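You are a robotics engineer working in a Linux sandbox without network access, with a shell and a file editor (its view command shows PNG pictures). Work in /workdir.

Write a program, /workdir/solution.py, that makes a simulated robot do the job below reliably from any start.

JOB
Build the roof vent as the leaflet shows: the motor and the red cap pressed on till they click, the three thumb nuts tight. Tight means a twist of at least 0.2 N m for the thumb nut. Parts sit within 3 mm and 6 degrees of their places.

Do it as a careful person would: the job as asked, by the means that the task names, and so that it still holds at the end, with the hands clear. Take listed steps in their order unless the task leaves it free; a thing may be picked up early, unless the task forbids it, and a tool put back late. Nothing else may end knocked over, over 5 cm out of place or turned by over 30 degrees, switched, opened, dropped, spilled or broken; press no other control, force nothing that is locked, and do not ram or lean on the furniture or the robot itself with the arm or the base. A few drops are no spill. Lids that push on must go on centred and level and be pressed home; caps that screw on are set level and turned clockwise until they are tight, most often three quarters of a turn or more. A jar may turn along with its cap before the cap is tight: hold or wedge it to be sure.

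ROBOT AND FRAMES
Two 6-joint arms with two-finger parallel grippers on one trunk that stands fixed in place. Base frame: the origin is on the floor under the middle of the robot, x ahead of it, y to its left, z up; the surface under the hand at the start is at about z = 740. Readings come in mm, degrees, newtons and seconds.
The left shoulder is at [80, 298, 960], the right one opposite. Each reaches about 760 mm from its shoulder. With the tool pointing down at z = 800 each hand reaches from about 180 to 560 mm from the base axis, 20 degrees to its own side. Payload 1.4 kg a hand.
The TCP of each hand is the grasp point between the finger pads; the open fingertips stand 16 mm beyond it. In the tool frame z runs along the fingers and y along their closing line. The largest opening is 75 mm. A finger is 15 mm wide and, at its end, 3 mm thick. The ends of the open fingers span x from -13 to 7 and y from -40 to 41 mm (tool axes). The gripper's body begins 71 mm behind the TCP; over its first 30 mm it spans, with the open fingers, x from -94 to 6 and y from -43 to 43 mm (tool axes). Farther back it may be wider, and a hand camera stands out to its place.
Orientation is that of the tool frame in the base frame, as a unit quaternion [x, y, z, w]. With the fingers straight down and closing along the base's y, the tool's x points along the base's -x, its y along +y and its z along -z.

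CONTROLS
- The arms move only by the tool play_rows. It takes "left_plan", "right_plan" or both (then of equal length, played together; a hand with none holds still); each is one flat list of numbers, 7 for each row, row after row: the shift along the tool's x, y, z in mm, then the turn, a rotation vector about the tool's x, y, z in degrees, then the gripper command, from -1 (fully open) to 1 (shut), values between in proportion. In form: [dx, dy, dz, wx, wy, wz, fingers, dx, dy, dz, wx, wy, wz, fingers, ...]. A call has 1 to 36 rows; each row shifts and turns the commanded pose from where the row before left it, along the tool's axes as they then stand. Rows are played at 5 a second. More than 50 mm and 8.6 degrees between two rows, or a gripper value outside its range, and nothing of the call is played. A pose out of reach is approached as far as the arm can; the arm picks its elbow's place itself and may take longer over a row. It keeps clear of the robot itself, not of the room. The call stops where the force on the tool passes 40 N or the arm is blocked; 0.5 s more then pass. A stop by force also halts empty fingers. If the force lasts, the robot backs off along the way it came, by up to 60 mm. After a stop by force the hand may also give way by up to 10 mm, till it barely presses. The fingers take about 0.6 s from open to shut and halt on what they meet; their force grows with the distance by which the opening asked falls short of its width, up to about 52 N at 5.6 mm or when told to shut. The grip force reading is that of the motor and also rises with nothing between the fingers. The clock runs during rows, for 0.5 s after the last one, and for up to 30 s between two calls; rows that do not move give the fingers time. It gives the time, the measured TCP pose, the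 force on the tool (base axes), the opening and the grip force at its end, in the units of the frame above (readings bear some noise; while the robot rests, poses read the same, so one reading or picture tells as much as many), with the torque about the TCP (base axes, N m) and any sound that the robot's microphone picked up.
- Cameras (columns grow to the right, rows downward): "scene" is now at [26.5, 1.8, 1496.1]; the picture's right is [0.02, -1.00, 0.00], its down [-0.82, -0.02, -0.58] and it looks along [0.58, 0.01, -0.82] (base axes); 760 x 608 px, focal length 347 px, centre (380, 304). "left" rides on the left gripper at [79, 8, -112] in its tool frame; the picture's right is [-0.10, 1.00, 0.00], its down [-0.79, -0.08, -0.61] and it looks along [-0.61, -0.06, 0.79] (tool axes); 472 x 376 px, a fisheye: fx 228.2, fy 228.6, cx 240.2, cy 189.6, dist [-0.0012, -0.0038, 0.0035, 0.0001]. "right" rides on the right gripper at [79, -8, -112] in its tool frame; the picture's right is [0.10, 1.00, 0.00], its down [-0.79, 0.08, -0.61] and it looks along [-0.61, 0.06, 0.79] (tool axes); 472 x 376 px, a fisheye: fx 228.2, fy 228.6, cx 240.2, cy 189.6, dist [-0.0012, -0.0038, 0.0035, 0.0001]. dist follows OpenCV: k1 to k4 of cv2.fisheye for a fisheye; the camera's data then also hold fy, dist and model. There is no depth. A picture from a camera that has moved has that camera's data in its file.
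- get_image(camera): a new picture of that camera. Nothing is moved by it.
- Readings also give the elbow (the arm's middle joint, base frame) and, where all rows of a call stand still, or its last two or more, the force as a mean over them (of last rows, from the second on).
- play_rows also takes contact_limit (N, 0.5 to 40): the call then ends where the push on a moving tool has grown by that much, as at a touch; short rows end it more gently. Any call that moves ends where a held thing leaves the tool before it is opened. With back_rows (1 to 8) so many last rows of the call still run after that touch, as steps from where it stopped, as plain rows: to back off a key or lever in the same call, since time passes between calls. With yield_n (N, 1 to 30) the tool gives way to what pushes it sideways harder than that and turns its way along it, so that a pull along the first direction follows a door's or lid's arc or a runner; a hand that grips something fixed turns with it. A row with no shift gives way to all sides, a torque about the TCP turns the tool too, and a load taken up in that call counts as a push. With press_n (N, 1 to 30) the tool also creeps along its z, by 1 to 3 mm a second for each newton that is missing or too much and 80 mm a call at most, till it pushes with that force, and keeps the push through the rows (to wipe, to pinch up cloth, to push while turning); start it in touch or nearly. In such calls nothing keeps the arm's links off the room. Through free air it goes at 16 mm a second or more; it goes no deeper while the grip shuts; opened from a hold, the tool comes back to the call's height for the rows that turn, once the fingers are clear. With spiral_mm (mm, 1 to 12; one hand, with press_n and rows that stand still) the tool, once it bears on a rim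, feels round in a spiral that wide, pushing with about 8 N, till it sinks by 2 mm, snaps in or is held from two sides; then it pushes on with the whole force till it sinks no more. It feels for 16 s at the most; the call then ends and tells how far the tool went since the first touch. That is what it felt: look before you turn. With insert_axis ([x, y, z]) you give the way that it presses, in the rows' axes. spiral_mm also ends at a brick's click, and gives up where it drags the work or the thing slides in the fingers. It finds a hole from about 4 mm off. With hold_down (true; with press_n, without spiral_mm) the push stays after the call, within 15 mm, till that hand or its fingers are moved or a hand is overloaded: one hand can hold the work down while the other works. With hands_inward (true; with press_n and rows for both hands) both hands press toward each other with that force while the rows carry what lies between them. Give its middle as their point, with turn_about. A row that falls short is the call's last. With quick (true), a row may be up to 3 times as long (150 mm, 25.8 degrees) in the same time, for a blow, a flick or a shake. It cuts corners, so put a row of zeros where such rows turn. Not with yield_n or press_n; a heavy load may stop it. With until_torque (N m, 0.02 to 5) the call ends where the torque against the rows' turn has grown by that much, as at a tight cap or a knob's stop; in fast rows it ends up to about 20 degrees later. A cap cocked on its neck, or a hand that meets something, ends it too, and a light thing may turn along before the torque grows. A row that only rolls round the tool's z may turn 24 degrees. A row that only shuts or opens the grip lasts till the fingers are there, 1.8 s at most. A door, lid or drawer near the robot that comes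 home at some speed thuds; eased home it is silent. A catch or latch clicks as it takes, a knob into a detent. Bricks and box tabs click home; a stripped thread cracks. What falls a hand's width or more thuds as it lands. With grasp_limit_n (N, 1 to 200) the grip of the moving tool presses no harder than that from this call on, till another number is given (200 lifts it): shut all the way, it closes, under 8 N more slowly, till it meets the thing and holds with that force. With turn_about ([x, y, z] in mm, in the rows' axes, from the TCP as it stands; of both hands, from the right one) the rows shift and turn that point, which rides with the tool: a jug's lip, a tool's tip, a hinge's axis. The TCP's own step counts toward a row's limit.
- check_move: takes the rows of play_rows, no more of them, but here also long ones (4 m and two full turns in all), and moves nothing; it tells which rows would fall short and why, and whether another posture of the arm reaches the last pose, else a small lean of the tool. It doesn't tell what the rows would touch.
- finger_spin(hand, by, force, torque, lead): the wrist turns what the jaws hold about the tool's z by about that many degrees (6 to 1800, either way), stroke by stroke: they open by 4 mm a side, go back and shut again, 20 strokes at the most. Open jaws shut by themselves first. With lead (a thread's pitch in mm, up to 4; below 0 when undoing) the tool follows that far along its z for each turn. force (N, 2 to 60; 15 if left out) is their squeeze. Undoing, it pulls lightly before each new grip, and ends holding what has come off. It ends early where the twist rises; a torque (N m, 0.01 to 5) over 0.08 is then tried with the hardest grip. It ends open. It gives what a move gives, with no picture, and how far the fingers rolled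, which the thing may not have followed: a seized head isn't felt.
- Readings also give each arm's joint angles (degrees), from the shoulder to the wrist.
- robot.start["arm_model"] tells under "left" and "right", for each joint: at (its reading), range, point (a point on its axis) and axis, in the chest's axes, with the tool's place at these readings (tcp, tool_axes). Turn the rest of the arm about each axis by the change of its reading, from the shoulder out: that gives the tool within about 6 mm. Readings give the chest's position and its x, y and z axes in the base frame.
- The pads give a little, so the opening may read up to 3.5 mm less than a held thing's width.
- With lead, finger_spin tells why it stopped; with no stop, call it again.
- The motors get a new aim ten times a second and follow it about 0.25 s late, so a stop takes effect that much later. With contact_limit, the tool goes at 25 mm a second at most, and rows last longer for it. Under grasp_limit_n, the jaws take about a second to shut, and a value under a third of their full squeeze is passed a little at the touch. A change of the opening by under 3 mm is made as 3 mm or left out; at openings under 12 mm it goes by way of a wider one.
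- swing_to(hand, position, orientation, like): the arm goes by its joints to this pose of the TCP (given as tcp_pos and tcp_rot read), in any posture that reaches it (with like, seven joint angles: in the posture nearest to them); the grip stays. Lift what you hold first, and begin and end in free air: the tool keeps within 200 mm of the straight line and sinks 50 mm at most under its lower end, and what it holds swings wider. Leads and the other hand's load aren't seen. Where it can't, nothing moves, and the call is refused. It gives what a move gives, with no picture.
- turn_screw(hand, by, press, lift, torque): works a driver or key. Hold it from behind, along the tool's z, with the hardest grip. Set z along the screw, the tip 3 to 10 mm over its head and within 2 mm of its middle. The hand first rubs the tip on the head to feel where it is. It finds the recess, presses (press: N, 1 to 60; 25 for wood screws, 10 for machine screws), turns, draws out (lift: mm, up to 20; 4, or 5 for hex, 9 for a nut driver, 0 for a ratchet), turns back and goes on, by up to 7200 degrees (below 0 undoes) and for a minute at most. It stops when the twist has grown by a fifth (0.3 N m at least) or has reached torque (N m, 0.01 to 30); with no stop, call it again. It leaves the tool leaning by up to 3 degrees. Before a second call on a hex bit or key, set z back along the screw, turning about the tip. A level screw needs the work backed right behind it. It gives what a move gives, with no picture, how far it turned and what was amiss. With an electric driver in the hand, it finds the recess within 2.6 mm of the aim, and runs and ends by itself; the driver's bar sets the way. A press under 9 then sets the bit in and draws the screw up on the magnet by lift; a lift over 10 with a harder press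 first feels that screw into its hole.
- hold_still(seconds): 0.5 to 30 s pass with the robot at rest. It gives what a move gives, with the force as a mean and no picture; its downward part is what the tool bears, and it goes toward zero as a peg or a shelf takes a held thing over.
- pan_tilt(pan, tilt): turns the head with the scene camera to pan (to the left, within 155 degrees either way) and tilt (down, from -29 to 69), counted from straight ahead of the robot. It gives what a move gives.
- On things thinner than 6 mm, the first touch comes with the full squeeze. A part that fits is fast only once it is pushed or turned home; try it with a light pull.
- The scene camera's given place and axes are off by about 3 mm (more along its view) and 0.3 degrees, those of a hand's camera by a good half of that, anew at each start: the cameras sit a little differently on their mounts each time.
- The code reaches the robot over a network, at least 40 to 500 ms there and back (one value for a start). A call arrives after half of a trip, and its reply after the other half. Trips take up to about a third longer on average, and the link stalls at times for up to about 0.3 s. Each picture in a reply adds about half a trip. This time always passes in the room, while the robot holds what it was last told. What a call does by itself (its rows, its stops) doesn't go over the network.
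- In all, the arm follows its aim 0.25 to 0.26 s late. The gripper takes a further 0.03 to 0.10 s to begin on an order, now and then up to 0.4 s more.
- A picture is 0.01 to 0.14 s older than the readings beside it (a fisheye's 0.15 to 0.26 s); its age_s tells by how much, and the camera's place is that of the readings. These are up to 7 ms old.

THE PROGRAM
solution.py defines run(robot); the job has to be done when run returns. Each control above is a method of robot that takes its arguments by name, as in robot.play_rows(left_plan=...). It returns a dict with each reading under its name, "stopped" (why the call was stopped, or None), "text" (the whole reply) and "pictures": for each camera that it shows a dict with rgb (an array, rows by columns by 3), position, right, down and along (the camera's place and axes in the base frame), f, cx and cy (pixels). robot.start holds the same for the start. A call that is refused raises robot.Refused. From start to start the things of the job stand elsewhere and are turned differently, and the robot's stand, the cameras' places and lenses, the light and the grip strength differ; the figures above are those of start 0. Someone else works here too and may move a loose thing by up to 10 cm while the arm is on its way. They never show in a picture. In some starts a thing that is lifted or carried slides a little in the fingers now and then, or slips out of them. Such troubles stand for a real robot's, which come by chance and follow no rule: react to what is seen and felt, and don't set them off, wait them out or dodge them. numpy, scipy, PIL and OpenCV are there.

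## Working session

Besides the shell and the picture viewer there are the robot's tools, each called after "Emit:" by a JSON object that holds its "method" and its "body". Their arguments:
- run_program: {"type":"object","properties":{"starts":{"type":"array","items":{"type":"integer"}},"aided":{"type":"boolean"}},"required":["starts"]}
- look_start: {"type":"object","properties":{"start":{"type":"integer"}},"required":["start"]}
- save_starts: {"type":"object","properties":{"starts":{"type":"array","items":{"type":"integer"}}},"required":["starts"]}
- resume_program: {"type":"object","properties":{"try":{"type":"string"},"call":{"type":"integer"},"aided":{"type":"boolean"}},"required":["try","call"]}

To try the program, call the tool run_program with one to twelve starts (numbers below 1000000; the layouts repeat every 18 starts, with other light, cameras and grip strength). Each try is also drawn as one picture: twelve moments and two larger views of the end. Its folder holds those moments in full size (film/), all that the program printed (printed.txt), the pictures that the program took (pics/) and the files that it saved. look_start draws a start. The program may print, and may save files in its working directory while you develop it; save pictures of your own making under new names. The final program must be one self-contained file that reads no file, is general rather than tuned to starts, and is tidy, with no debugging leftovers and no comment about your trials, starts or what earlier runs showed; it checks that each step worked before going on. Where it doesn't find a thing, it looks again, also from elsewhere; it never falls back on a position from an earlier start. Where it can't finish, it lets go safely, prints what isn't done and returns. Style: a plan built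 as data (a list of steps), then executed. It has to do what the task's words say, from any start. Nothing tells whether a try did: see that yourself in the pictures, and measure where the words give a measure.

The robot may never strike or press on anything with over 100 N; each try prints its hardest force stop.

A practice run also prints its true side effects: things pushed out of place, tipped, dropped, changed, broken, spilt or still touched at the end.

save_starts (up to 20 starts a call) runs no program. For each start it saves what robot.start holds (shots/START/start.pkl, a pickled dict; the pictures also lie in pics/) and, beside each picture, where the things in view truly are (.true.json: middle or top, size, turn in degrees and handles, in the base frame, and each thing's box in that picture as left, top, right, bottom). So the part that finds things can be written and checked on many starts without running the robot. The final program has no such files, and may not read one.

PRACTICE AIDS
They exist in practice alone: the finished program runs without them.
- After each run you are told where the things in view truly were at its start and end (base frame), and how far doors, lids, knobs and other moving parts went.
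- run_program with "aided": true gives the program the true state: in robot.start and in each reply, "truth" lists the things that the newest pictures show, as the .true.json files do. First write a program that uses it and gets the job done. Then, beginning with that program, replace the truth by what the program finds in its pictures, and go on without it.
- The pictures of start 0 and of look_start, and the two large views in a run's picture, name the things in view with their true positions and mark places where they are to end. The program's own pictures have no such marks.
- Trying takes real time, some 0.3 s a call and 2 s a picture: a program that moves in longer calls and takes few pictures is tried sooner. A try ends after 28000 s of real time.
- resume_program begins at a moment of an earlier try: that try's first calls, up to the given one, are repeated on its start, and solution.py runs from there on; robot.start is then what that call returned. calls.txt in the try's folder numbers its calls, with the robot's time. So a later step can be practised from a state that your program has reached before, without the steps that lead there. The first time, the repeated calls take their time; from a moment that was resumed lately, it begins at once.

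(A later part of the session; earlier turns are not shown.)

```bash
cd /workdir && ls && wc -l src/*.py dev/*.py && cat src/a_math.py src/b_shape.py
```

```text
dev
fixes.pkl
g.pkl
g2.pkl
pics
runs
shots
solution.py
src
start0
v
views.pkl
   120 src/a_math.py
   150 src/b_shape.py
   109 src/c_parts.py
   187 src/d_vision.py
   184 src/e_arm.py
   142 src/f_bench.py
   121 src/g_skills.py
     3 dev/all.py
    44 dev/am.py
    41 dev/ba.py
    63 dev/ba2.py
    39 dev/base0.py
    25 dev/cam.py
     6 dev/draw.py
    14 dev/e1.py
    28 dev/e2.py
    23 dev/e3.py
    22 dev/e4.py
   122 dev/fit0.py
    13 dev/fr.py
    14 dev/fr2.py
     9 dev/fr3.py
    74 dev/hook.py
    49 dev/kin.py
    25 dev/kin0.py
     5 dev/lib.py
    12 dev/reach.py
    12 dev/rf.py
     7 dev/sh.py
    46 dev/shapes0.py
    18 dev/steps.py
     6 dev/t1.py
    11 dev/t10.py
    19 dev/t2.py
    19 dev/t3.py
    27 dev/t4.py
     7 dev/t5.py
    13 dev/t6.py
     2 dev/t7.py
     8 dev/t8.py
    16 dev/t9.py
    29 dev/util.py
    18 dev/x1.py
     5 dev/x2.py
    15 dev/x3.py
  1922 total
"""Builds the roof vent: motor, fan wheel, cap, fly screen, sleeves, dome and thumb nuts.

The cameras find the parts and the hands by fitting outlines of known shapes to the edges in
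their pictures. The arms lean their tools to reach the vent, and are set to a fraction of a
millimetre with short pulses against their joints' friction. Units: mm and degrees.
"""
import itertools
from dataclasses import dataclass

import cv2
import numpy as np
from scipy.spatial import ConvexHull
from scipy.spatial.transform import Rotation

TABLE = 740.0
UP = np.array([0.0, 0.0, 1.0])
EYE3 = np.eye(3)
norm = np.linalg.norm


class Trouble(Exception):
    """A step did not work out."""


# ---------------------------------------------------------------- geometry

def rot(w):
    """Rotation matrix of a rotation vector."""
    return cv2.Rodrigues(np.radians(np.asarray(w, float)))[0]


def rotvec(R):
    return Rotation.from_matrix(R).as_rotvec(degrees=True)


def rot_z(a):
    return rot([0, 0, a])


def unit(v):
    return v / (norm(v, axis=-1, keepdims=True) + 1e-12)


def heading(v):
    return np.degrees(np.arctan2(v[1], v[0]))


def flat(a):
    """Level unit vector with this heading."""
    return rot_z(a)[:, 0]


def wrap(a, period=360):
    return (a + period / 2) % period - period / 2


def leaning(az, lean):
    """Tool axes with level jaws, the fingers leaning from straight down toward heading az."""
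    return rot_z(az) @ rot([0, -lean, 0]) @ np.diag([-1.0, 1.0, -1.0])


class Chain:
    """Kinematics of one arm (six joints, from the shoulder out)."""
    LOW = np.array([-148.0, -88, 2, -88, 2, -118])
    HIGH = np.array([173.0, 118, 175, 88, 178, 118])
    ZERO = np.array([0.0, 0, 90, 0, 90, 0])
    TOOL = np.array([[0.0, 0, 1], [0, 1, 0], [-1, 0, 0]])

    def __init__(self, side):
        self.side, y = side, 300.0 * side
        self.points = np.array([[60, y, 919], [80, y, 960], [80, y, 1224], [325, y, 1284],
                                [399, y, 1324], [434.3, y, 1284]])
        self.axes = np.array([[0.0, 0, -side], [0, 1, 0], [0, 1, 0], [0, 1, 0], [0, 0, side], [-side, 0, 0]])
        self.tcp = np.array([565.3, y, 1240])

    def links(self, q):
        """TCP, tool axes, and each joint's place and axis."""
        R, t, points, axes = EYE3, np.zeros(3), [], []
        for axis, point, angle in zip(self.axes, self.points, q - self.ZERO):
            points.append(R @ point + t)
            axes.append(R @ axis)
            turn = rot(axis * angle)
            R, t = R @ turn, t + R @ (point - turn @ point)
        return R @ self.tcp + t, R @ self.TOOL, np.array(points), np.array(axes)

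    def fk(self, q):
        return self.links(q)[:2]

    def jacobian(self, q, at=None):
        """Shift of a point (the TCP by default) and turn of the tool for a degree of each joint."""
        p, _, points, axes = self.links(q)
        return np.vstack([np.radians(np.cross(axes, (p if at is None else at) - points)).T, axes.T])

    def ik(self, p, R):
        """Joint angles with the elbow up, or None where the pose is too far away."""
        wrist = p - 44 * R[:, 0] - 166.3 * R[:, 2] - [*self.points[0, :2], 960]
        az = heading(wrist)
        M = rot_z(-az) @ R
        yaw = np.degrees(np.arcsin(np.clip(M[1, 2], -1, 1)))
        pitch = np.arctan2(-M[2, 2], M[0, 2])
        rest = (rot([0, np.degrees(pitch), 0]) @ rot_z(yaw)).T @ M @ self.TOOL.T
        r = norm(wrist[:2]) - 20 - 74 * np.cos(pitch)
        h = wrist[2] + 74 * np.sin(pitch)
        upper, fore = 264, np.hypot(245, 60)
        c = (r * r + h * h - upper ** 2 - fore ** 2) / (2 * upper * fore)
        if abs(c) > 1:
            return None
        bend = np.arccos(c)
        shoulder = np.degrees(np.arctan2(r, h) - np.arctan2(fore * np.sin(bend), upper + fore * c))
        elbow = np.degrees(bend + np.arctan2(60, 245))
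        return np.array([-self.side * az, shoulder, elbow, np.degrees(pitch) - shoulder - elbow + 90,
                         90 + self.side * yaw, -self.side * heading(rest[1:, 1])])

    def room(self, q):
        """Degrees to the nearest joint limit; a nearly straight elbow counts as a limit."""
        if q is None:
            return -99.0
        return min((q - self.LOW).min(), (self.HIGH - q).min(), (q[2] - 22) / 2)


# ---------------------------------------------------------------- shapes and the things that have them

# How the inside of an edge differs from its outside, as weights of red, green and blue.
ANY, BLUE, RED, GOLD, LIGHT, DARK = range(6)
TINTS = np.array([[0, 0, 0], [-1.2, 0, 1.2], [1, -1, 0], [.3, .4, -.9], [.33, .33, .33], [-.33, -.33, -.33]], np.float32)


def ring(r, z, at=(0, 0)):
    a = np.linspace(0, 2 * np.pi, int(24 + r), endpoint=False) if r > 30 else np.arange(32) * np.pi / 16
    return np.stack([at[0] + r * np.cos(a), at[1] + r * np.sin(a), np.full(len(a), z)], 1)


def box(xs, ys, zs):
    return np.array(list(itertools.product(xs, ys, zs)), float)


class Shape:
    """Convex solids and thin tubes, with the edges that they show."""

    def __init__(self):
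        self.vertices, self.solids, self.tubes, self.loops = np.zeros((0, 3)), [], [], []

    def _store(self, points):
        self.vertices = np.vstack([self.vertices, points])
        return np.arange(len(self.vertices) - len(points), len(self.vertices))

    def solid(self, points, tint=None):
        """A convex solid; with a tint, its outline counts as an edge."""
        planes = np.unique(ConvexHull(points).equations.round(4), axis=0)
        middle = (points.min(0) + points.max(0)) / 2
        self.solids.append((self._store(points), tint, planes, middle, norm(points - middle, axis=1).max()))
        return self

    def lathe(self, profile, tint=None, at=(0, 0)):
        return self.solid(np.vstack([ring(r, z, at) for r, z in profile]), tint)

    def tube(self, r, low, high):
        self.tubes.append((r, low, high))
        return self

    def loop(self, points, tint, facing=(-1, 1), on=-1):
        """A level, anticlockwise edge (on a solid), used where its outward side faces the eye by a cosine in this range."""
        self.loops.append((self._store(points), tint, facing, on))
        return self

    def edges(self, eye, step):
        """Samples on the edges seen from eye, a step apart in angle: vertex, next vertex, share of the way, tint, solid."""
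        v, runs = self.vertices, []
        for k, (index, tint, _, middle, _) in enumerate(self.solids):
            if tint is not None:
                view = unit(middle - eye)
                across = unit(np.cross(view, [.1, .2, 1]))
                d = (v[index] - eye) @ np.array([across, np.cross(view, across), view]).T
                hull = index[cv2.convexHull((1e3 * d[:, :2] / np.maximum(d[:, 2:], 1)).astype(np.float32),
                                            clockwise=True, returnPoints=False)[:, 0]]
                runs.append((hull, np.roll(hull, -1), tint, k))
        for index, tint, (low, high), on in self.loops:
            a, b = index, np.roll(index, -1)
            facing = (unit(np.cross(v[b] - v[a], UP)) * unit((eye - (v[a] + v[b]) / 2) * [1, 1, 0])).sum(1)
            keep = (facing >= low - 1e-6) & (facing <= high + 1e-6)
            if keep.any():
                runs.append((a[keep], b[keep], tint, on) if eye[2] > v[a[0], 2] else (b[keep], a[keep], tint, on))
        out = [np.zeros((0, 5))]
        for a, b, tint, k in runs:
            ends = np.r_[0, np.cumsum(norm(unit(v[a] - eye) - unit(v[b] - eye), axis=1))]
            count = int(np.clip(ends[-1] / step, 8, 160))
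            at = np.interp((np.arange(count) + .5) / count * ends[-1], ends, np.arange(len(ends)))
            i = np.minimum(at.astype(int), len(a) - 1)
            out.append(np.c_[a[i], b[i], at - i, np.full(count, tint), np.full(count, k)])
        return np.vstack(out)

    def points(self, samples):
        """Places and tangents of edge samples."""
        a, b = self.vertices[samples[:, 0].astype(int)], self.vertices[samples[:, 1].astype(int)]
        return a + (b - a) * samples[:, 2:3], unit(b - a)

    def hides(self, X, eye, own, grow):
        """Which points X it hides from eye; own names the solid that each point is the outline of."""
        d = eye - X
        hidden = np.zeros(len(X), bool)
        for k, (_, _, planes, middle, radius) in enumerate(self.solids):
            near = np.flatnonzero((norm(np.cross(middle - X, unit(d)), axis=1) < radius + 2) & (own != k) & ~hidden)
            if len(near):
                gap = X[near] @ planes[:, :3].T + planes[:, 3] - grow
                rate = d[near] @ planes[:, :3].T + 1e-9
                enter = np.where(rate < 0, -gap / rate, 0).max(1).clip(0)
                hidden[near] = enter < np.where(rate > 0, -gap / rate, 1).min(1).clip(None, 1)
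        for r, low, high in self.tubes:
            a, b = (d[:, :2] ** 2).sum(1), (X[:, :2] * d[:, :2]).sum(1)
            disc = b * b - a * ((X[:, :2] ** 2).sum(1) - r * r)
            for sign in (-1, 1):
                t = (-b + sign * np.sqrt(disc.clip(0))) / a
                z = X[:, 2] + t * d[:, 2]
                hidden |= (disc > 0) & (t * norm(d, axis=1) > 6) & (t < 1) & (z > low) & (z < high)
        return hidden

    def cloud(self, spacing):
        """Points all over its solids' faces."""
        out = []
        for index, *_ in self.solids:
            for corners in self.vertices[index][ConvexHull(self.vertices[index]).simplices]:
                n = int(norm(corners - np.roll(corners, 1, 0), axis=1).max() / spacing) + 1
                out.extend(np.array([i, j, n - i - j]) / n @ corners for i in range(n + 1) for j in range(n + 1 - i))
        out = np.array(out)
        return out[np.unique((out / spacing * 1.5).round(), axis=0, return_index=True)[1]]

    def distance(self, X):
        """Least distance of the points X from it, or a little less; negative inside."""
        best = 99.0
        for _, _, planes, middle, radius in self.solids:
            near = X[norm(X - middle, axis=1) < radius + 25]
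            if len(near):
                best = min(best, (near @ planes[:, :3].T + planes[:, 3]).max(1).min())
        for r, low, high in self.tubes:
            best = min(best, np.max([abs(norm(X[:, :2], axis=1) - r) - 1.5, X[:, 2] - high, low - X[:, 2]], 0).min())
        return best


class Node:
    """A frame that rides on its parent, with or without a shape."""

    def __init__(self, shape=None, p=(0, 0, 0), R=EYE3, parent=None, kind=None):
        self.shape, self.p, self.R, self.parent, self.kind = shape, np.array(p, float), R, parent, kind

    def pose(self):
        if self.parent is None:
            return self.p, self.R
        p, R = self.parent.pose()
        return p + R @ self.p, R @ self.R

    def world(self, X):
        p, R = self.pose()
        return np.asarray(X, float) @ R.T + p

    def local(self, X):
        p, R = self.pose()
        return (X - p) @ R

    def put(self, p, R, parent=None):
        """Sets its pose, given in the base frame, and its parent."""
        self.parent = parent
        self.p, self.R = (np.array(p, float), R) if parent is None else (parent.local(p), parent.pose()[1].T @ R)

    def attach(self, parent):
        self.put(*self.pose(), parent)

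    def rides_on(self, other):
        return self is other or (self.parent is not None and self.parent.rides_on(other))
```

```bash
cd /workdir && cat src/c_parts.py src/d_vision.py
```

```text
# ---------------------------------------------------------------- the kit and the hand

FLANGE, STUD_TOP, HOLDER_TOP = 54.6, 116.8, 32.0
STUDS = [77.1 * flat(a) for a in (0, 120, 240)]


def vent_shape():
    """The given base: plinth, flange, collar, motor holder and studs. Its x points to the far stud."""
    vent = Shape().loop(box((-106.4, 106.4), (-106.4, 106.4), (51.2,))[[0, 2, 3, 1]], BLUE)
    vent.loop(ring(99, FLANGE), LIGHT, (-1, -.4)).loop(ring(99, FLANGE), LIGHT, (0, 1)).loop(ring(54.7, 65.2), DARK)
    vent.loop(ring(21.4, HOLDER_TOP), LIGHT, (-1, .3)).loop(ring(15.8, HOLDER_TOP), DARK)
    vent.tube(55.7, 0, 64.9).tube(57.7, 40, 64.7).tube(98, 40, 54).tube(17, 0, 31.5).tube(20.3, 0, 31.5)
    for k in range(4):
        vent.solid(box((70, 105.4), (-105.4, 105.4), (0, 50.9)) @ rot_z(90 * k))
    for stud in STUDS:
        vent.lathe([(2.7, FLANGE), (2.7, STUD_TOP - .8), (1.9, STUD_TOP)], ANY, stud[:2])
    return vent


def motor_shape():
    motor = Shape().lathe([(14.8, 0), (15.8, 1), (15.8, 42.7), (14.3, 44.2)], ANY).lathe([(6, 44), (6, 46.2)], GOLD)
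    motor.lathe([(2.5, 45.4), (2.5, 82.2), (1.7, 83)], ANY)
    return motor.loop(ring(15.8, 16), ANY, (.4, 1), 0).loop(ring(15.8, 34.5), ANY, (.4, 1), 0)


def wheel_shape():
    wheel = Shape().lathe([(14.8, 0), (14.8, 22.8)], BLUE).loop(ring(14.8, 22.8), LIGHT, (0, 1)).loop(ring(2.8, 22.8), DARK)
    blade = np.vstack([box((14,), (-4.5, 4.5), (-.7, .7)), box((48.2,), (-15.3, 15.3), (-.7, .7))]) @ rot([-22.8, 0, 0]) + 5.8 * UP
    for k in range(7):
        wheel.solid(blade @ rot_z(k * 360 / 7), BLUE)
    return wheel


def cap_shape():
    return Shape().lathe([(8.6, 0), (8.6, 13.7), (6.7, 15.6)], RED)


def screen_shape():
    screen = Shape().loop(ring(61.8, 47.5), DARK, (-1, -.2)).loop(ring(61.8, 0), DARK, (.25, 1))
    return screen.loop(ring(59, 0), LIGHT, (-1, -.3)).loop(ring(59, 47.5), LIGHT, (.3, 1)).tube(60.5, 0, 47.5)


def sleeve_shape():
    return Shape().lathe([(6.7, 0), (6.7, 48.7)], ANY).loop(ring(3.1, 48.7), DARK)


def dome_shape():
    dome = Shape().lathe([(105, 0), (105, 4.3), (95.9, 22.4), (77, 23.7), (25, 32)], BLUE)
    dome.lathe([(16.1, 31), (16.1, 53.8), (14.6, 55.3)], ANY)
    for stud in STUDS:
        dome.loop(ring(3.2, 23.7, stud[:2]), DARK, on=0)
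    return dome


def nut_shape():
    return Shape().lathe([(13, 4.5), (13, 13.1), (12.3, 13.8)], GOLD).lathe([(7.4, 0), (7.4, 5.5)], GOLD).loop(ring(2.9, 13.8), DARK)


@dataclass(eq=False)
class Kind:
    """A kind of thing. Its frame has its origin in the middle of its foot and z along its axis."""
    name: str
    shape: Shape
    radius: float
    height: float
    period: float = 0       # the range of turns in which it is looked for (0: it is round)
    width: float = 0        # between the jaws
    grip: float = 0         # height of the TCP over its foot
    ahead: float = 0        # how far the pinched spot lies ahead of the TCP
    aside: float = 0        # how far its axis lies beside the jaws
    squeeze: float = 40     # N
    weight: float = 0       # N


VENT = Kind('vent base', vent_shape(), 150, STUD_TOP, 48)
BOARD = Kind('parts board', Shape().solid(box((-102.7, 102.7), (-51.5, 51.5), (2, 12.1)), ANY), 115, 12, 360)
MOTOR = Kind('motor', motor_shape(), 16, 83, width=32, grip=42, ahead=2, squeeze=50, weight=1.3)
WHEEL = Kind('fan wheel', wheel_shape(), 50, 23, 360 / 7, width=29.6, grip=27, ahead=4)
CAP = Kind('red cap', cap_shape(), 8.6, 15.6, width=17.2, grip=18.5, ahead=4)
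SCREEN = Kind('fly screen', screen_shape(), 62, 47.5, width=3, grip=42, aside=60.4)
SLEEVE = Kind('sleeve', sleeve_shape(), 6.7, 48.7, width=13.4, grip=44)
DOME = Kind('dome', dome_shape(), 105, 55.3, 120, width=32.2, grip=52, ahead=2, squeeze=50, weight=1.3)
NUT = Kind('thumb nut', nut_shape(), 13, 13.8, width=26, grip=17.5, ahead=5)

# What the parts board holds, and where on it.
ON_BOARD = {'motor': (MOTOR, (-77, 24, 4)), 'cap': (CAP, (-77, -32, 12)),
            **{f'sleeve {k}': (SLEEVE, (75 - 50 * k, 28, 12)) for k in range(3)},
            **{f'nut {k}': (NUT, (75 - 50 * k, -28, 12)) for k in range(3)}}
ON_TABLE = {'wheel': WHEEL, 'screen': SCREEN, 'dome': DOME}


def finger_shape(side):
    tip = [(6, 0, 16), (-2, 0, 16), (6, 2.6, 16), (-2, 2.6, 16), (6, 0, -30), (-42, 0, -30), (6, 13, -30), (-42, 5, -30)]
    root = [(7.5, -1, -25), (-40, -1, -25), (7.5, 16, -25), (-40, 8, -25), *box((7.5, -94), (-1, 28), (-70,))]
    return Shape().solid(np.array(tip) * [1, side, 1], DARK).solid(np.array(root) * [1, side, 1])


FINGERS = {side: finger_shape(side) for side in (1, -1)}
PALM = Shape().solid(box((-94, 6), (-43, 43), (-101, -68))).solid(box((-74, -14), (-30, 30), (-220, -100)))
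FINGER_POINTS = {side: shape.cloud(6) for side, shape in FINGERS.items()}
BODY_POINTS = np.vstack([PALM.cloud(12), Shape().solid(box((74, 103), (-22, 22), (-138, -108))).cloud(8),
                         Shape().solid(box((-14, 80), (-14, 14), (-160, -128))).cloud(10)])


def hand_points(gap):
    """Points all over a hand and its camera, in the tool's axes."""
    return np.vstack([BODY_POINTS] + [points + [0, side * gap / 2, 0] for side, points in FINGER_POINTS.items()])


# ---------------------------------------------------------------- pictures

class View:
    """A picture, taken by the camera at a node (whose axes are right, down, along)."""

    def __init__(self, data, node):
        self.node, self.image, self.gradients = node, np.asarray(data['rgb'], np.float32), {}
        self.f = np.array([data['f'], data.get('fy', data['f'])])
        self.centre = np.array([data['cx'], data['cy']]) - .5
        self.dist = np.array(data['dist']) if data.get('model') == 'fisheye' else None
        self.image = self.image * (190 / np.percentile(self.image, 90))

    def pixels(self, X):
        Y = self.node.local(X)
        if self.dist is None:
            return Y[..., :2] / np.maximum(Y[..., 2:], 1) * self.f + self.centre
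        r = norm(Y[..., :2], axis=-1, keepdims=True) + 1e-9
        angle = np.arctan2(r, Y[..., 2:])
        return Y[..., :2] / r * angle * np.polyval([*self.dist[::-1], 1], angle ** 2) * self.f + self.centre

    def shows(self, uv):
        inside = ((uv > 4) & (uv < np.array(self.image.shape[1::-1]) - 5)).all(-1)
        return inside if self.dist is None else inside & (norm(uv - self.centre, axis=-1) < 240)

    def normals(self, X, tangents):
        uv = self.pixels(X)
        t = unit(self.pixels(X + .1 * tangents) - uv)
        return uv, np.stack([-t[..., 1], t[..., 0]], -1)

    def samples(self, body, scene, spacing=3.0):
        """The body's edge samples that nothing in the scene hides."""
        eye = self.node.pose()[0]
        samples = body.shape.edges(body.local(eye), spacing / self.f[0])
        X = body.world(body.shape.points(samples)[0])
        seen = self.shows(self.pixels(X))
        for other in scene:
            if seen.any():
                own = samples[seen, 4] if other is body else np.full(seen.sum(), -1)
                grow = 1.5 if other.kind is None and other is not body else -.4
                seen[seen] = ~other.shape.hides(other.local(X[seen]), other.local(eye), own, grow)
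        return samples[seen]

    def edge_offsets(self, uv, normals, tints, reach):
        """How far along its normal each sample's edge lies, and how strong it is (0: none found)."""
        s = np.arange(-np.ceil(reach) - 1.5, np.ceil(reach) + 1.6, .5)
        along = normals[:, ::-1] * [1, -1]
        strip = sum(sample(self.image, (uv + k * along)[:, None] + normals[:, None] * s[:, None], cv2.INTER_CUBIC)
                    for k in (-1, 0, 1)) / 3
        slope, s = (strip[:, :-4] - strip[:, 4:]) / 2, s[3:-3]
        g = np.where(tints[:, None] == ANY, np.sqrt((slope ** 2).mean(2)), (slope * TINTS[tints][:, None]).sum(2))
        before, here, after = g[:, :-2], g[:, 1:-1], g[:, 2:]
        score = np.where((here >= before) & (here > after), here, 0) * np.exp(-.7 * (s / reach) ** 2)
        at = np.arange(len(uv)), score.argmax(1)
        bend = np.minimum(before[at] - 2 * here[at] + after[at], -1e-6)
        return s[at[1]] + .25 * (before[at] - after[at]) / bend, np.where(score[at] > 2, here[at], 0)

    def slopes(self, blur):
        """Gradient maps of the blurred picture for each tint, free of shading for the coloured ones."""
        if blur not in self.gradients:
            soft = cv2.GaussianBlur(self.image, (0, 0), blur)
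            total = soft.sum(2, keepdims=True) + 60
            maps = {LIGHT: 90 * np.log(total[..., 0]), BLUE: soft / total @ [-500, 0, 500],
                    RED: soft / total @ [300, -300, 0], GOLD: soft / total @ [0, 400, -400]}
            maps[DARK], maps[ANY] = -maps[LIGHT], maps[LIGHT]
            self.gradients[blur] = {tint: np.dstack(np.gradient(m)[::-1]).astype(np.float32) * blur for tint, m in maps.items()}
        return self.gradients[blur]


def sample(image, uv, how=cv2.INTER_LINEAR):
    uv = uv.astype(np.float32)
    return cv2.remap(image, uv[..., 0], uv[..., 1], how, borderMode=cv2.BORDER_REPLICATE)


def edge_scores(view, slopes, X, tangents, tints):
    """How well the picture bears out each of many guesses (first axis) of a set of edges: -1 to 1."""
    uv, normals = view.normals(X, tangents)
    score = np.zeros(uv.shape[:2])
    for tint in np.unique(tints):
        pick = tints == tint
        g = -(sample(slopes[tint], uv[:, pick]) * normals[:, pick]).sum(-1)
        score[:, pick] = np.tanh((abs(g) - 4 if tint == ANY else g) / 14)
    return (score * view.shows(uv)).mean(1)


def gather(view, bodies, scene, spacing):
    """Places, tangents and tints of the bodies' visible edge samples, in the base frame."""
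    found = []
    for body in bodies:
        samples = view.samples(body, scene, spacing)
        X, tangents = body.shape.points(samples)
        found.append((body.world(X), tangents @ body.pose()[1].T, samples[:, 3].astype(int)))
    return [np.concatenate(column) for column in zip(*found)]


def sweep(view, bodies, scene, pivot, guesses, blur, spacing=6.0):
    """Scores guesses (shift, rotation vector about pivot) of where the bodies are, all moved as one."""
    X, tangents, tints = gather(view, bodies, scene, spacing)
    if len(X) < 6:
        return np.zeros(len(guesses))
    slopes, scores = view.slopes(blur), []
    for part in np.array_split(guesses, 1 + len(guesses) * len(X) // 150000):
        turns = Rotation.from_rotvec(part[:, 3:], degrees=True).as_matrix().transpose(0, 2, 1)
        scores.append(edge_scores(view, slopes, (X - pivot) @ turns + pivot + part[:, None, :3], tangents @ turns, tints))
    return np.concatenate(scores)


def grid(*ranges):
    """All combinations of values, each range given as (half width, step), or 0."""
    return np.array(list(itertools.product(*[np.arange(-(r[0] // r[1]), r[0] // r[1] + 1) * r[1] if r else [0.0]
                                             for r in ranges])), float)


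def axes_of(picture):
    """The camera's right, down and along, as the columns of a true rotation."""
    u, _, v = np.linalg.svd(np.array([picture['right'], picture['down'], picture['along']], float).T)
    return u @ v


class Fit:
    """Moves the free nodes till the bodies' edges lie on the edges in the views.

    free maps each node to the spread expected of its shift and turn, in its parent's axes:
    six standard deviations (0: fixed) or a matrix whose columns are the ways it may be off.
    Afterwards, share[body] tells what part of the body's visible edge was borne out, and
    spread[node] is the covariance of the node's shift and turn.
    """

    def __init__(self, views, bodies, scene, free, reaches=(4, 2.5, 1.5, 1.5), origins=None):
        self.ways = {node: np.diag(s)[:, np.array(s) > 0] if np.ndim(s) == 1 else s for node, s in free.items()}
        self.origins = {node: (node.p, node.R) for node in free} | (origins or {})
        x = np.concatenate([np.linalg.lstsq(ways, np.r_[node.p - self.origins[node][0], rotvec(node.R @ self.origins[node][1].T)],
                                            rcond=None)[0] for node, ways in self.ways.items()])
        for reach in reaches:
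            self.matches = [m for view in views for body in bodies if (m := self.match(view, body, scene, reach))]
            x = self.solve(x, max(.35, reach / 4))
        self.tally(bodies)

    @staticmethod
    def match(view, body, scene, reach):
        samples = view.samples(body, scene)
        if not len(samples):
            return None
        X, tangents = body.shape.points(samples)
        uv, normals = view.normals(body.world(X), tangents @ body.pose()[1].T)
        offsets, strength = view.edge_offsets(uv, normals, samples[:, 3].astype(int), reach)
        return view, body, X, uv + normals * offsets[:, None], normals, strength / (strength + 4), samples

    def place(self, x):
        for node, ways in self.ways.items():
            change, x = ways @ x[:ways.shape[1]], x[ways.shape[1]:]
            node.p, node.R = self.origins[node][0] + change[:3], rot(change[3:]) @ self.origins[node][1]

    def misses(self, x=None):
        if x is not None:
            self.place(x)
        return [((view.pixels(body.world(X)) - uv) * normals).sum(1) for view, body, X, uv, normals, *_ in self.matches]

    def solve(self, x, scale):
        """One robust step. Each body may look a little fatter or thinner in each view, as blur makes it."""
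        self.covariance = np.eye(len(x))
        if self.matches:
            r = np.concatenate(self.misses(x))
            J = np.stack([np.concatenate(self.misses(x + 1e-3 * e)) - r for e in np.eye(len(x))], 1) / 1e-3
            J = np.hstack([J, .3 * np.repeat(np.eye(len(self.matches)), [len(m[2]) for m in self.matches], 0)])
            trust = np.concatenate([m[5] for m in self.matches]) / 3
            y = start = np.r_[x, np.zeros(len(self.matches))]
            for _ in range(6):
                miss = r + J @ (y - start)
                w = trust / (scale ** 2 + miss ** 2)
                covariance = np.linalg.inv(J.T @ (J * w[:, None]) + np.eye(len(y)))
                y = y - covariance @ (J.T @ (w * miss) + y)
            x, self.covariance = y[:len(x)], covariance[:len(x), :len(x)]
        self.place(x)
        return x

    def tally(self, bodies):
        hits = {body: [] for body in bodies}
        for match, miss in zip(self.matches, self.misses()):
            hits[match[1]].extend((abs(miss) < .8) & (match[5] > 0))
        self.count = {body: int(np.sum(h)) for body, h in hits.items()}
        self.share = {body: np.sum(h) / max(len(h), 6) for body, h in hits.items()}
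        covariance, self.spread = self.covariance, {}
        for node, ways in self.ways.items():
            n = ways.shape[1]
            self.spread[node], covariance = ways @ covariance[:n, :n] @ ways.T, covariance[n:, n:]
```

```bash
cd /workdir && cat src/e_arm.py
```

```text
# ---------------------------------------------------------------- arms

class Arm:
    """One arm: its readings, its calibration, its hand and camera, and its moves.

    Joint angles q are always as read; poses are the true ones, as far as the calibration knows.
    """
    # Spread of the calibration's terms: joint offsets, sag, gearing, slack, then shifts of shoulder and tool.
    SLACK = np.array([.12, .1, .12, .15, .25, .25])
    SPREAD = np.r_[.4, [1.7] * 5, 1, 1, 1, [.15] * 6, SLACK, 7, 7, 7, 1, 1, 1]
    STIFFNESS = np.radians([80, 80, 80, 10, 10, 10]) * 1000   # N mm per degree
    PULSE_GAIN = np.array([.6, .85, .8, .6, .6, .6])
    PULSE_NOISE = np.array([.07, .12, .14, .12, .08, .08])

    def __init__(self, robot, name):
        self.robot, self.name, self.side = robot, name, 1 if name == 'left' else -1
        self.chain = Chain(self.side)
        self.terms, self.covariance = np.zeros(len(self.SPREAD)), np.diag(self.SPREAD ** 2)
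        self.lead = np.array([.4, 1.6, 1.45, 1.5, 1.0, 1.0])
        self.threshold = np.array([[.9, 2.5, 1.7, 2.4, 1.8, 1.4], [.9, 2.8, 2.0, 2.4, 1.8, 1.4]])
        self.hand = Node(PALM)
        self.fingers = [Node(shape, parent=self.hand) for shape in FINGERS.values()]
        self.q, self.opening, self.held = None, 75.0, None
        self.read(robot.start)
        self.aim = p, R = self.chain.fk(self.q)
        picture = robot.start['pictures'][name]
        self.camera = Node(None, (picture['position'] - p) @ R, R.T @ axes_of(picture), self.hand)

    # ---- readings and calibration

    def read(self, reply):
        get = lambda key: np.array(reply[f'{self.name}_{key}'], float)
        q = np.delete(get('joint angles'), 2)
        p, R = self.chain.fk(q)
        miss = np.r_[get('tcp_pos') - p, rotvec(Rotation.from_quat(get('tcp_rot')).as_matrix() @ R.T)]
        J = self.chain.jacobian(q)
        q = q + np.linalg.solve(J.T @ J + 3 * np.eye(6), J.T @ miss)
        if self.q is not None:
            keep = np.ones(len(self.terms))
            keep[15:21] = np.exp(-abs(q - self.q) / 4 - .02)
            self.terms = self.terms * keep
            self.covariance = self.covariance * np.outer(keep, keep) + np.diag((1 - keep ** 2) * self.SPREAD ** 2)
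        self.q, self.gap, self.force, self.torque = q, float(get('finger_gap')), get('contact_force'), get('torque')
        self.hand.put(*self.pose(q))
        for finger, side in zip(self.fingers, FINGERS):
            finger.p = np.array([0, side * self.gap / 2, 0])

    def joint_errors(self, q):
        """What each of the calibration's joint terms adds to each joint's angle."""
        p, R = self.chain.fk(q)
        load = self.chain.jacobian(q, p - 110 * R[:, 2])[2] / [1, 7.5, 4.5, 1.5, 1, 1]
        return np.hstack([np.eye(6), np.diag(load)[:, 1:4], np.diag(q - [20, 40, 75, 40, 90, 0]) / 30, np.eye(6)])

    def pose(self, q):
        p, R = self.chain.fk(q + self.joint_errors(q) @ self.terms[:21])
        return p + self.terms[21:24] + R @ self.terms[24:], R

    def solve(self, p, R):
        """Joint angles for a pose, or None."""
        q = true = self.chain.ik(p - self.terms[21:24] - R @ self.terms[24:], R)
        for _ in range(0 if true is None else 2):
            q = true - self.joint_errors(q) @ self.terms[:21]
        return q

    def room(self, p, R):
        return self.chain.room(self.solve(p, R))

    def sensitivity(self):
        errors = self.joint_errors(self.q)
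        shifts = np.vstack([np.hstack([EYE3, self.hand.R]), np.zeros((3, 6))])
        return np.hstack([self.chain.jacobian(self.q + errors @ self.terms[:21]) @ errors, shifts])

    def doubt(self):
        """The ways in which the hand's pose may be off."""
        H = self.sensitivity()
        return np.linalg.cholesky(H @ self.covariance @ H.T)

    def learn(self, spread):
        """Updates the calibration (a Kalman filter) so that it gives the pose to which the hand was just fitted."""
        H = self.sensitivity()
        before = H @ self.covariance @ H.T
        gain = self.covariance @ H.T @ np.linalg.inv(before)
        self.covariance = self.covariance + gain @ (spread - before) @ gain.T
        for _ in range(3):
            p, R = self.pose(self.q)
            self.terms = self.terms + gain @ np.r_[self.hand.p - p, rotvec(self.hand.R @ R.T)]

    def picture(self):
        return View(self.robot.get_image(camera=self.name)['pictures'][self.name], self.camera)

    # ---- moves

    def strain(self, q, force):
        """How far the joints' commands must lie beyond them for the tool to push with this force."""
        return np.degrees(force @ self.chain.jacobian(q)[:3]) / self.STIFFNESS

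    def play(self, commands, openings=None, **options):
        """Commands these joint angles (and finger gaps), one row each, or more where a row would be too long."""
        rows, limit = [], 3 if options.get('quick') else 1
        load = 0 if self.held is None else self.held.kind.weight
        for q, opening in zip(commands, [self.opening] * len(commands) if openings is None else openings):
            (p0, R0), (p1, R1) = self.aim, self.chain.fk(q + self.strain(q, load * UP))
            turn = rotvec(R0.T @ R1)
            n = int(max(norm(p1 - p0) / 48, norm(turn) / 8.4) / limit) + 1
            rows += [[*(p1 - p0) @ R0 @ rot(turn * k / n) / n, *turn / n, 1 - opening / 37.5] for k in range(n)]
            self.aim, self.opening = (p1, R1), opening
        for first in range(0, len(rows), 36):
            reply = self.robot.play_rows(**{f'{self.name}_plan': np.ravel(rows[first:first + 36]).tolist()}, **options)
            self.read(reply)
            if reply['stopped']:
                self.aim = self.chain.fk(self.q)
                break
        return reply

    def course(self, waypoints, step):
        """Joint angles along the waypoints, at most step apart at the TCP, slowing down toward the end."""
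        qs = np.array([self.q, *waypoints])
        lengths = [max(norm(move[:3]), 6 * norm(move[3:]), 4 * abs(b - a).max(), 1e-6)
                   for a, b in zip(qs, qs[1:]) for move in [self.chain.jacobian((a + b) / 2) @ (b - a)]]
        marks, left = np.r_[0, np.cumsum(lengths)], [0.0]
        while left[-1] < marks[-1]:
            left.append(left[-1] + min(step, 5 + .6 * left[-1], 10 + .5 * max(marks[-1] - left[-1], 0)))
        at = marks[-1] * (1 - np.array(left[::-1]) / left[-1])
        return np.stack([np.interp(at, marks, column) for column in qs.T], 1)

    def move(self, waypoints, step=40, opening=None, **options):
        """Goes through joint waypoints, each joint's command leading it by as much as its friction holds it back."""
        qs = self.course(waypoints, step)
        if len(qs) < 2:
            return None
        way = np.sign(np.diff(qs, axis=0)) * (np.ptp(qs, axis=0) > .25)
        commands = [qs[0] + .8 * self.lead * way[0], *(qs[1:] + self.lead * way)]
        commands += [commands[-1], qs[-1]]
        reply = self.play(commands, None if opening is None else [opening] * len(commands), **options)
        if not reply['stopped']:
            short = (qs[-1] - self.q) * way[-1]
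            telling = (abs(qs[-1] - qs[max(len(qs) - 5, 0)]) > 1.5) & (abs(short) < 1.2)
            self.lead = np.clip(self.lead + .3 * short * telling, .1, 3)
        return reply

    def line(self, p, R, start=None):
        """Joint waypoints along the straight line to a pose."""
        p0, R0 = start or self.hand.pose()
        turn = rotvec(R @ R0.T)
        n = int(max(norm(p - p0) / 20, norm(turn) / 6)) + 1
        qs = [self.solve(p0 + (p - p0) * k / n, rot(turn * k / n) @ R0) for k in range(1, n + 1)]
        if min(map(self.chain.room, qs)) < -1:
            raise Trouble(f'the {self.name} arm cannot reach there')
        return qs

    def go(self, p, R, step=15, **options):
        return self.move(self.line(p, R), step, **options)

    def pulse(self, change):
        """Jogs the joints by about so much: a short kick past their friction, then back to rest."""
        q, back = self.q, (change < 0).astype(int)
        kick = np.sign(change) * self.threshold[back, range(6)] + change / self.PULSE_GAIN
        self.play([q + kick, q + change], quick=True)
        short = (q + change - self.q) * np.sign(change)
        self.threshold[back, range(6)] += np.clip(short, -.5, .5) * .7 + .1 * (short > .8 * abs(change)) * (change != 0)

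    def trim(self, p, R, at=None, tolerance=1.0, weights=(1, 1, .6, .6, .6, .3), tries=8):
        """Jogs the hand to a pose, judged at a point that rides with it; tells whether it got within the tolerance."""
        at, weights = self.hand.local(self.hand.p if at is None else at), np.array(weights)
        for left in range(tries, -1, -1):
            point = self.hand.world(at)
            miss = weights * np.r_[p + R @ at - point, rotvec(R @ self.hand.R.T)]
            if norm(miss) < tolerance or not left:
                return norm(miss) < tolerance
            J = weights[:, None] * self.chain.jacobian(self.q, self.chain.fk(self.q)[0] + point - self.hand.p)
            plans = []
            for used in np.array(list(itertools.product((0, 1), repeat=6))[1:]):
                change = np.linalg.solve((J * used).T @ (J * used) + .3 * np.eye(6), (J * used).T @ miss)
                noise = norm(J * used * (self.PULSE_NOISE + .15 * abs(change)))
                plans.append((np.hypot(norm(miss - J @ change), noise), change))
            change = min(plans, key=lambda plan: plan[0])[1]
            self.pulse(change / max(1, abs(change).max() / 1.5))

    def jaws(self, opening, squeeze=None, rows=3):
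        """Opens or shuts the fingers, with the arm at ease."""
        limit = {} if squeeze is None else {'grasp_limit_n': squeeze}
        return self.play([self.q] * rows, [opening] * rows, **limit)
```

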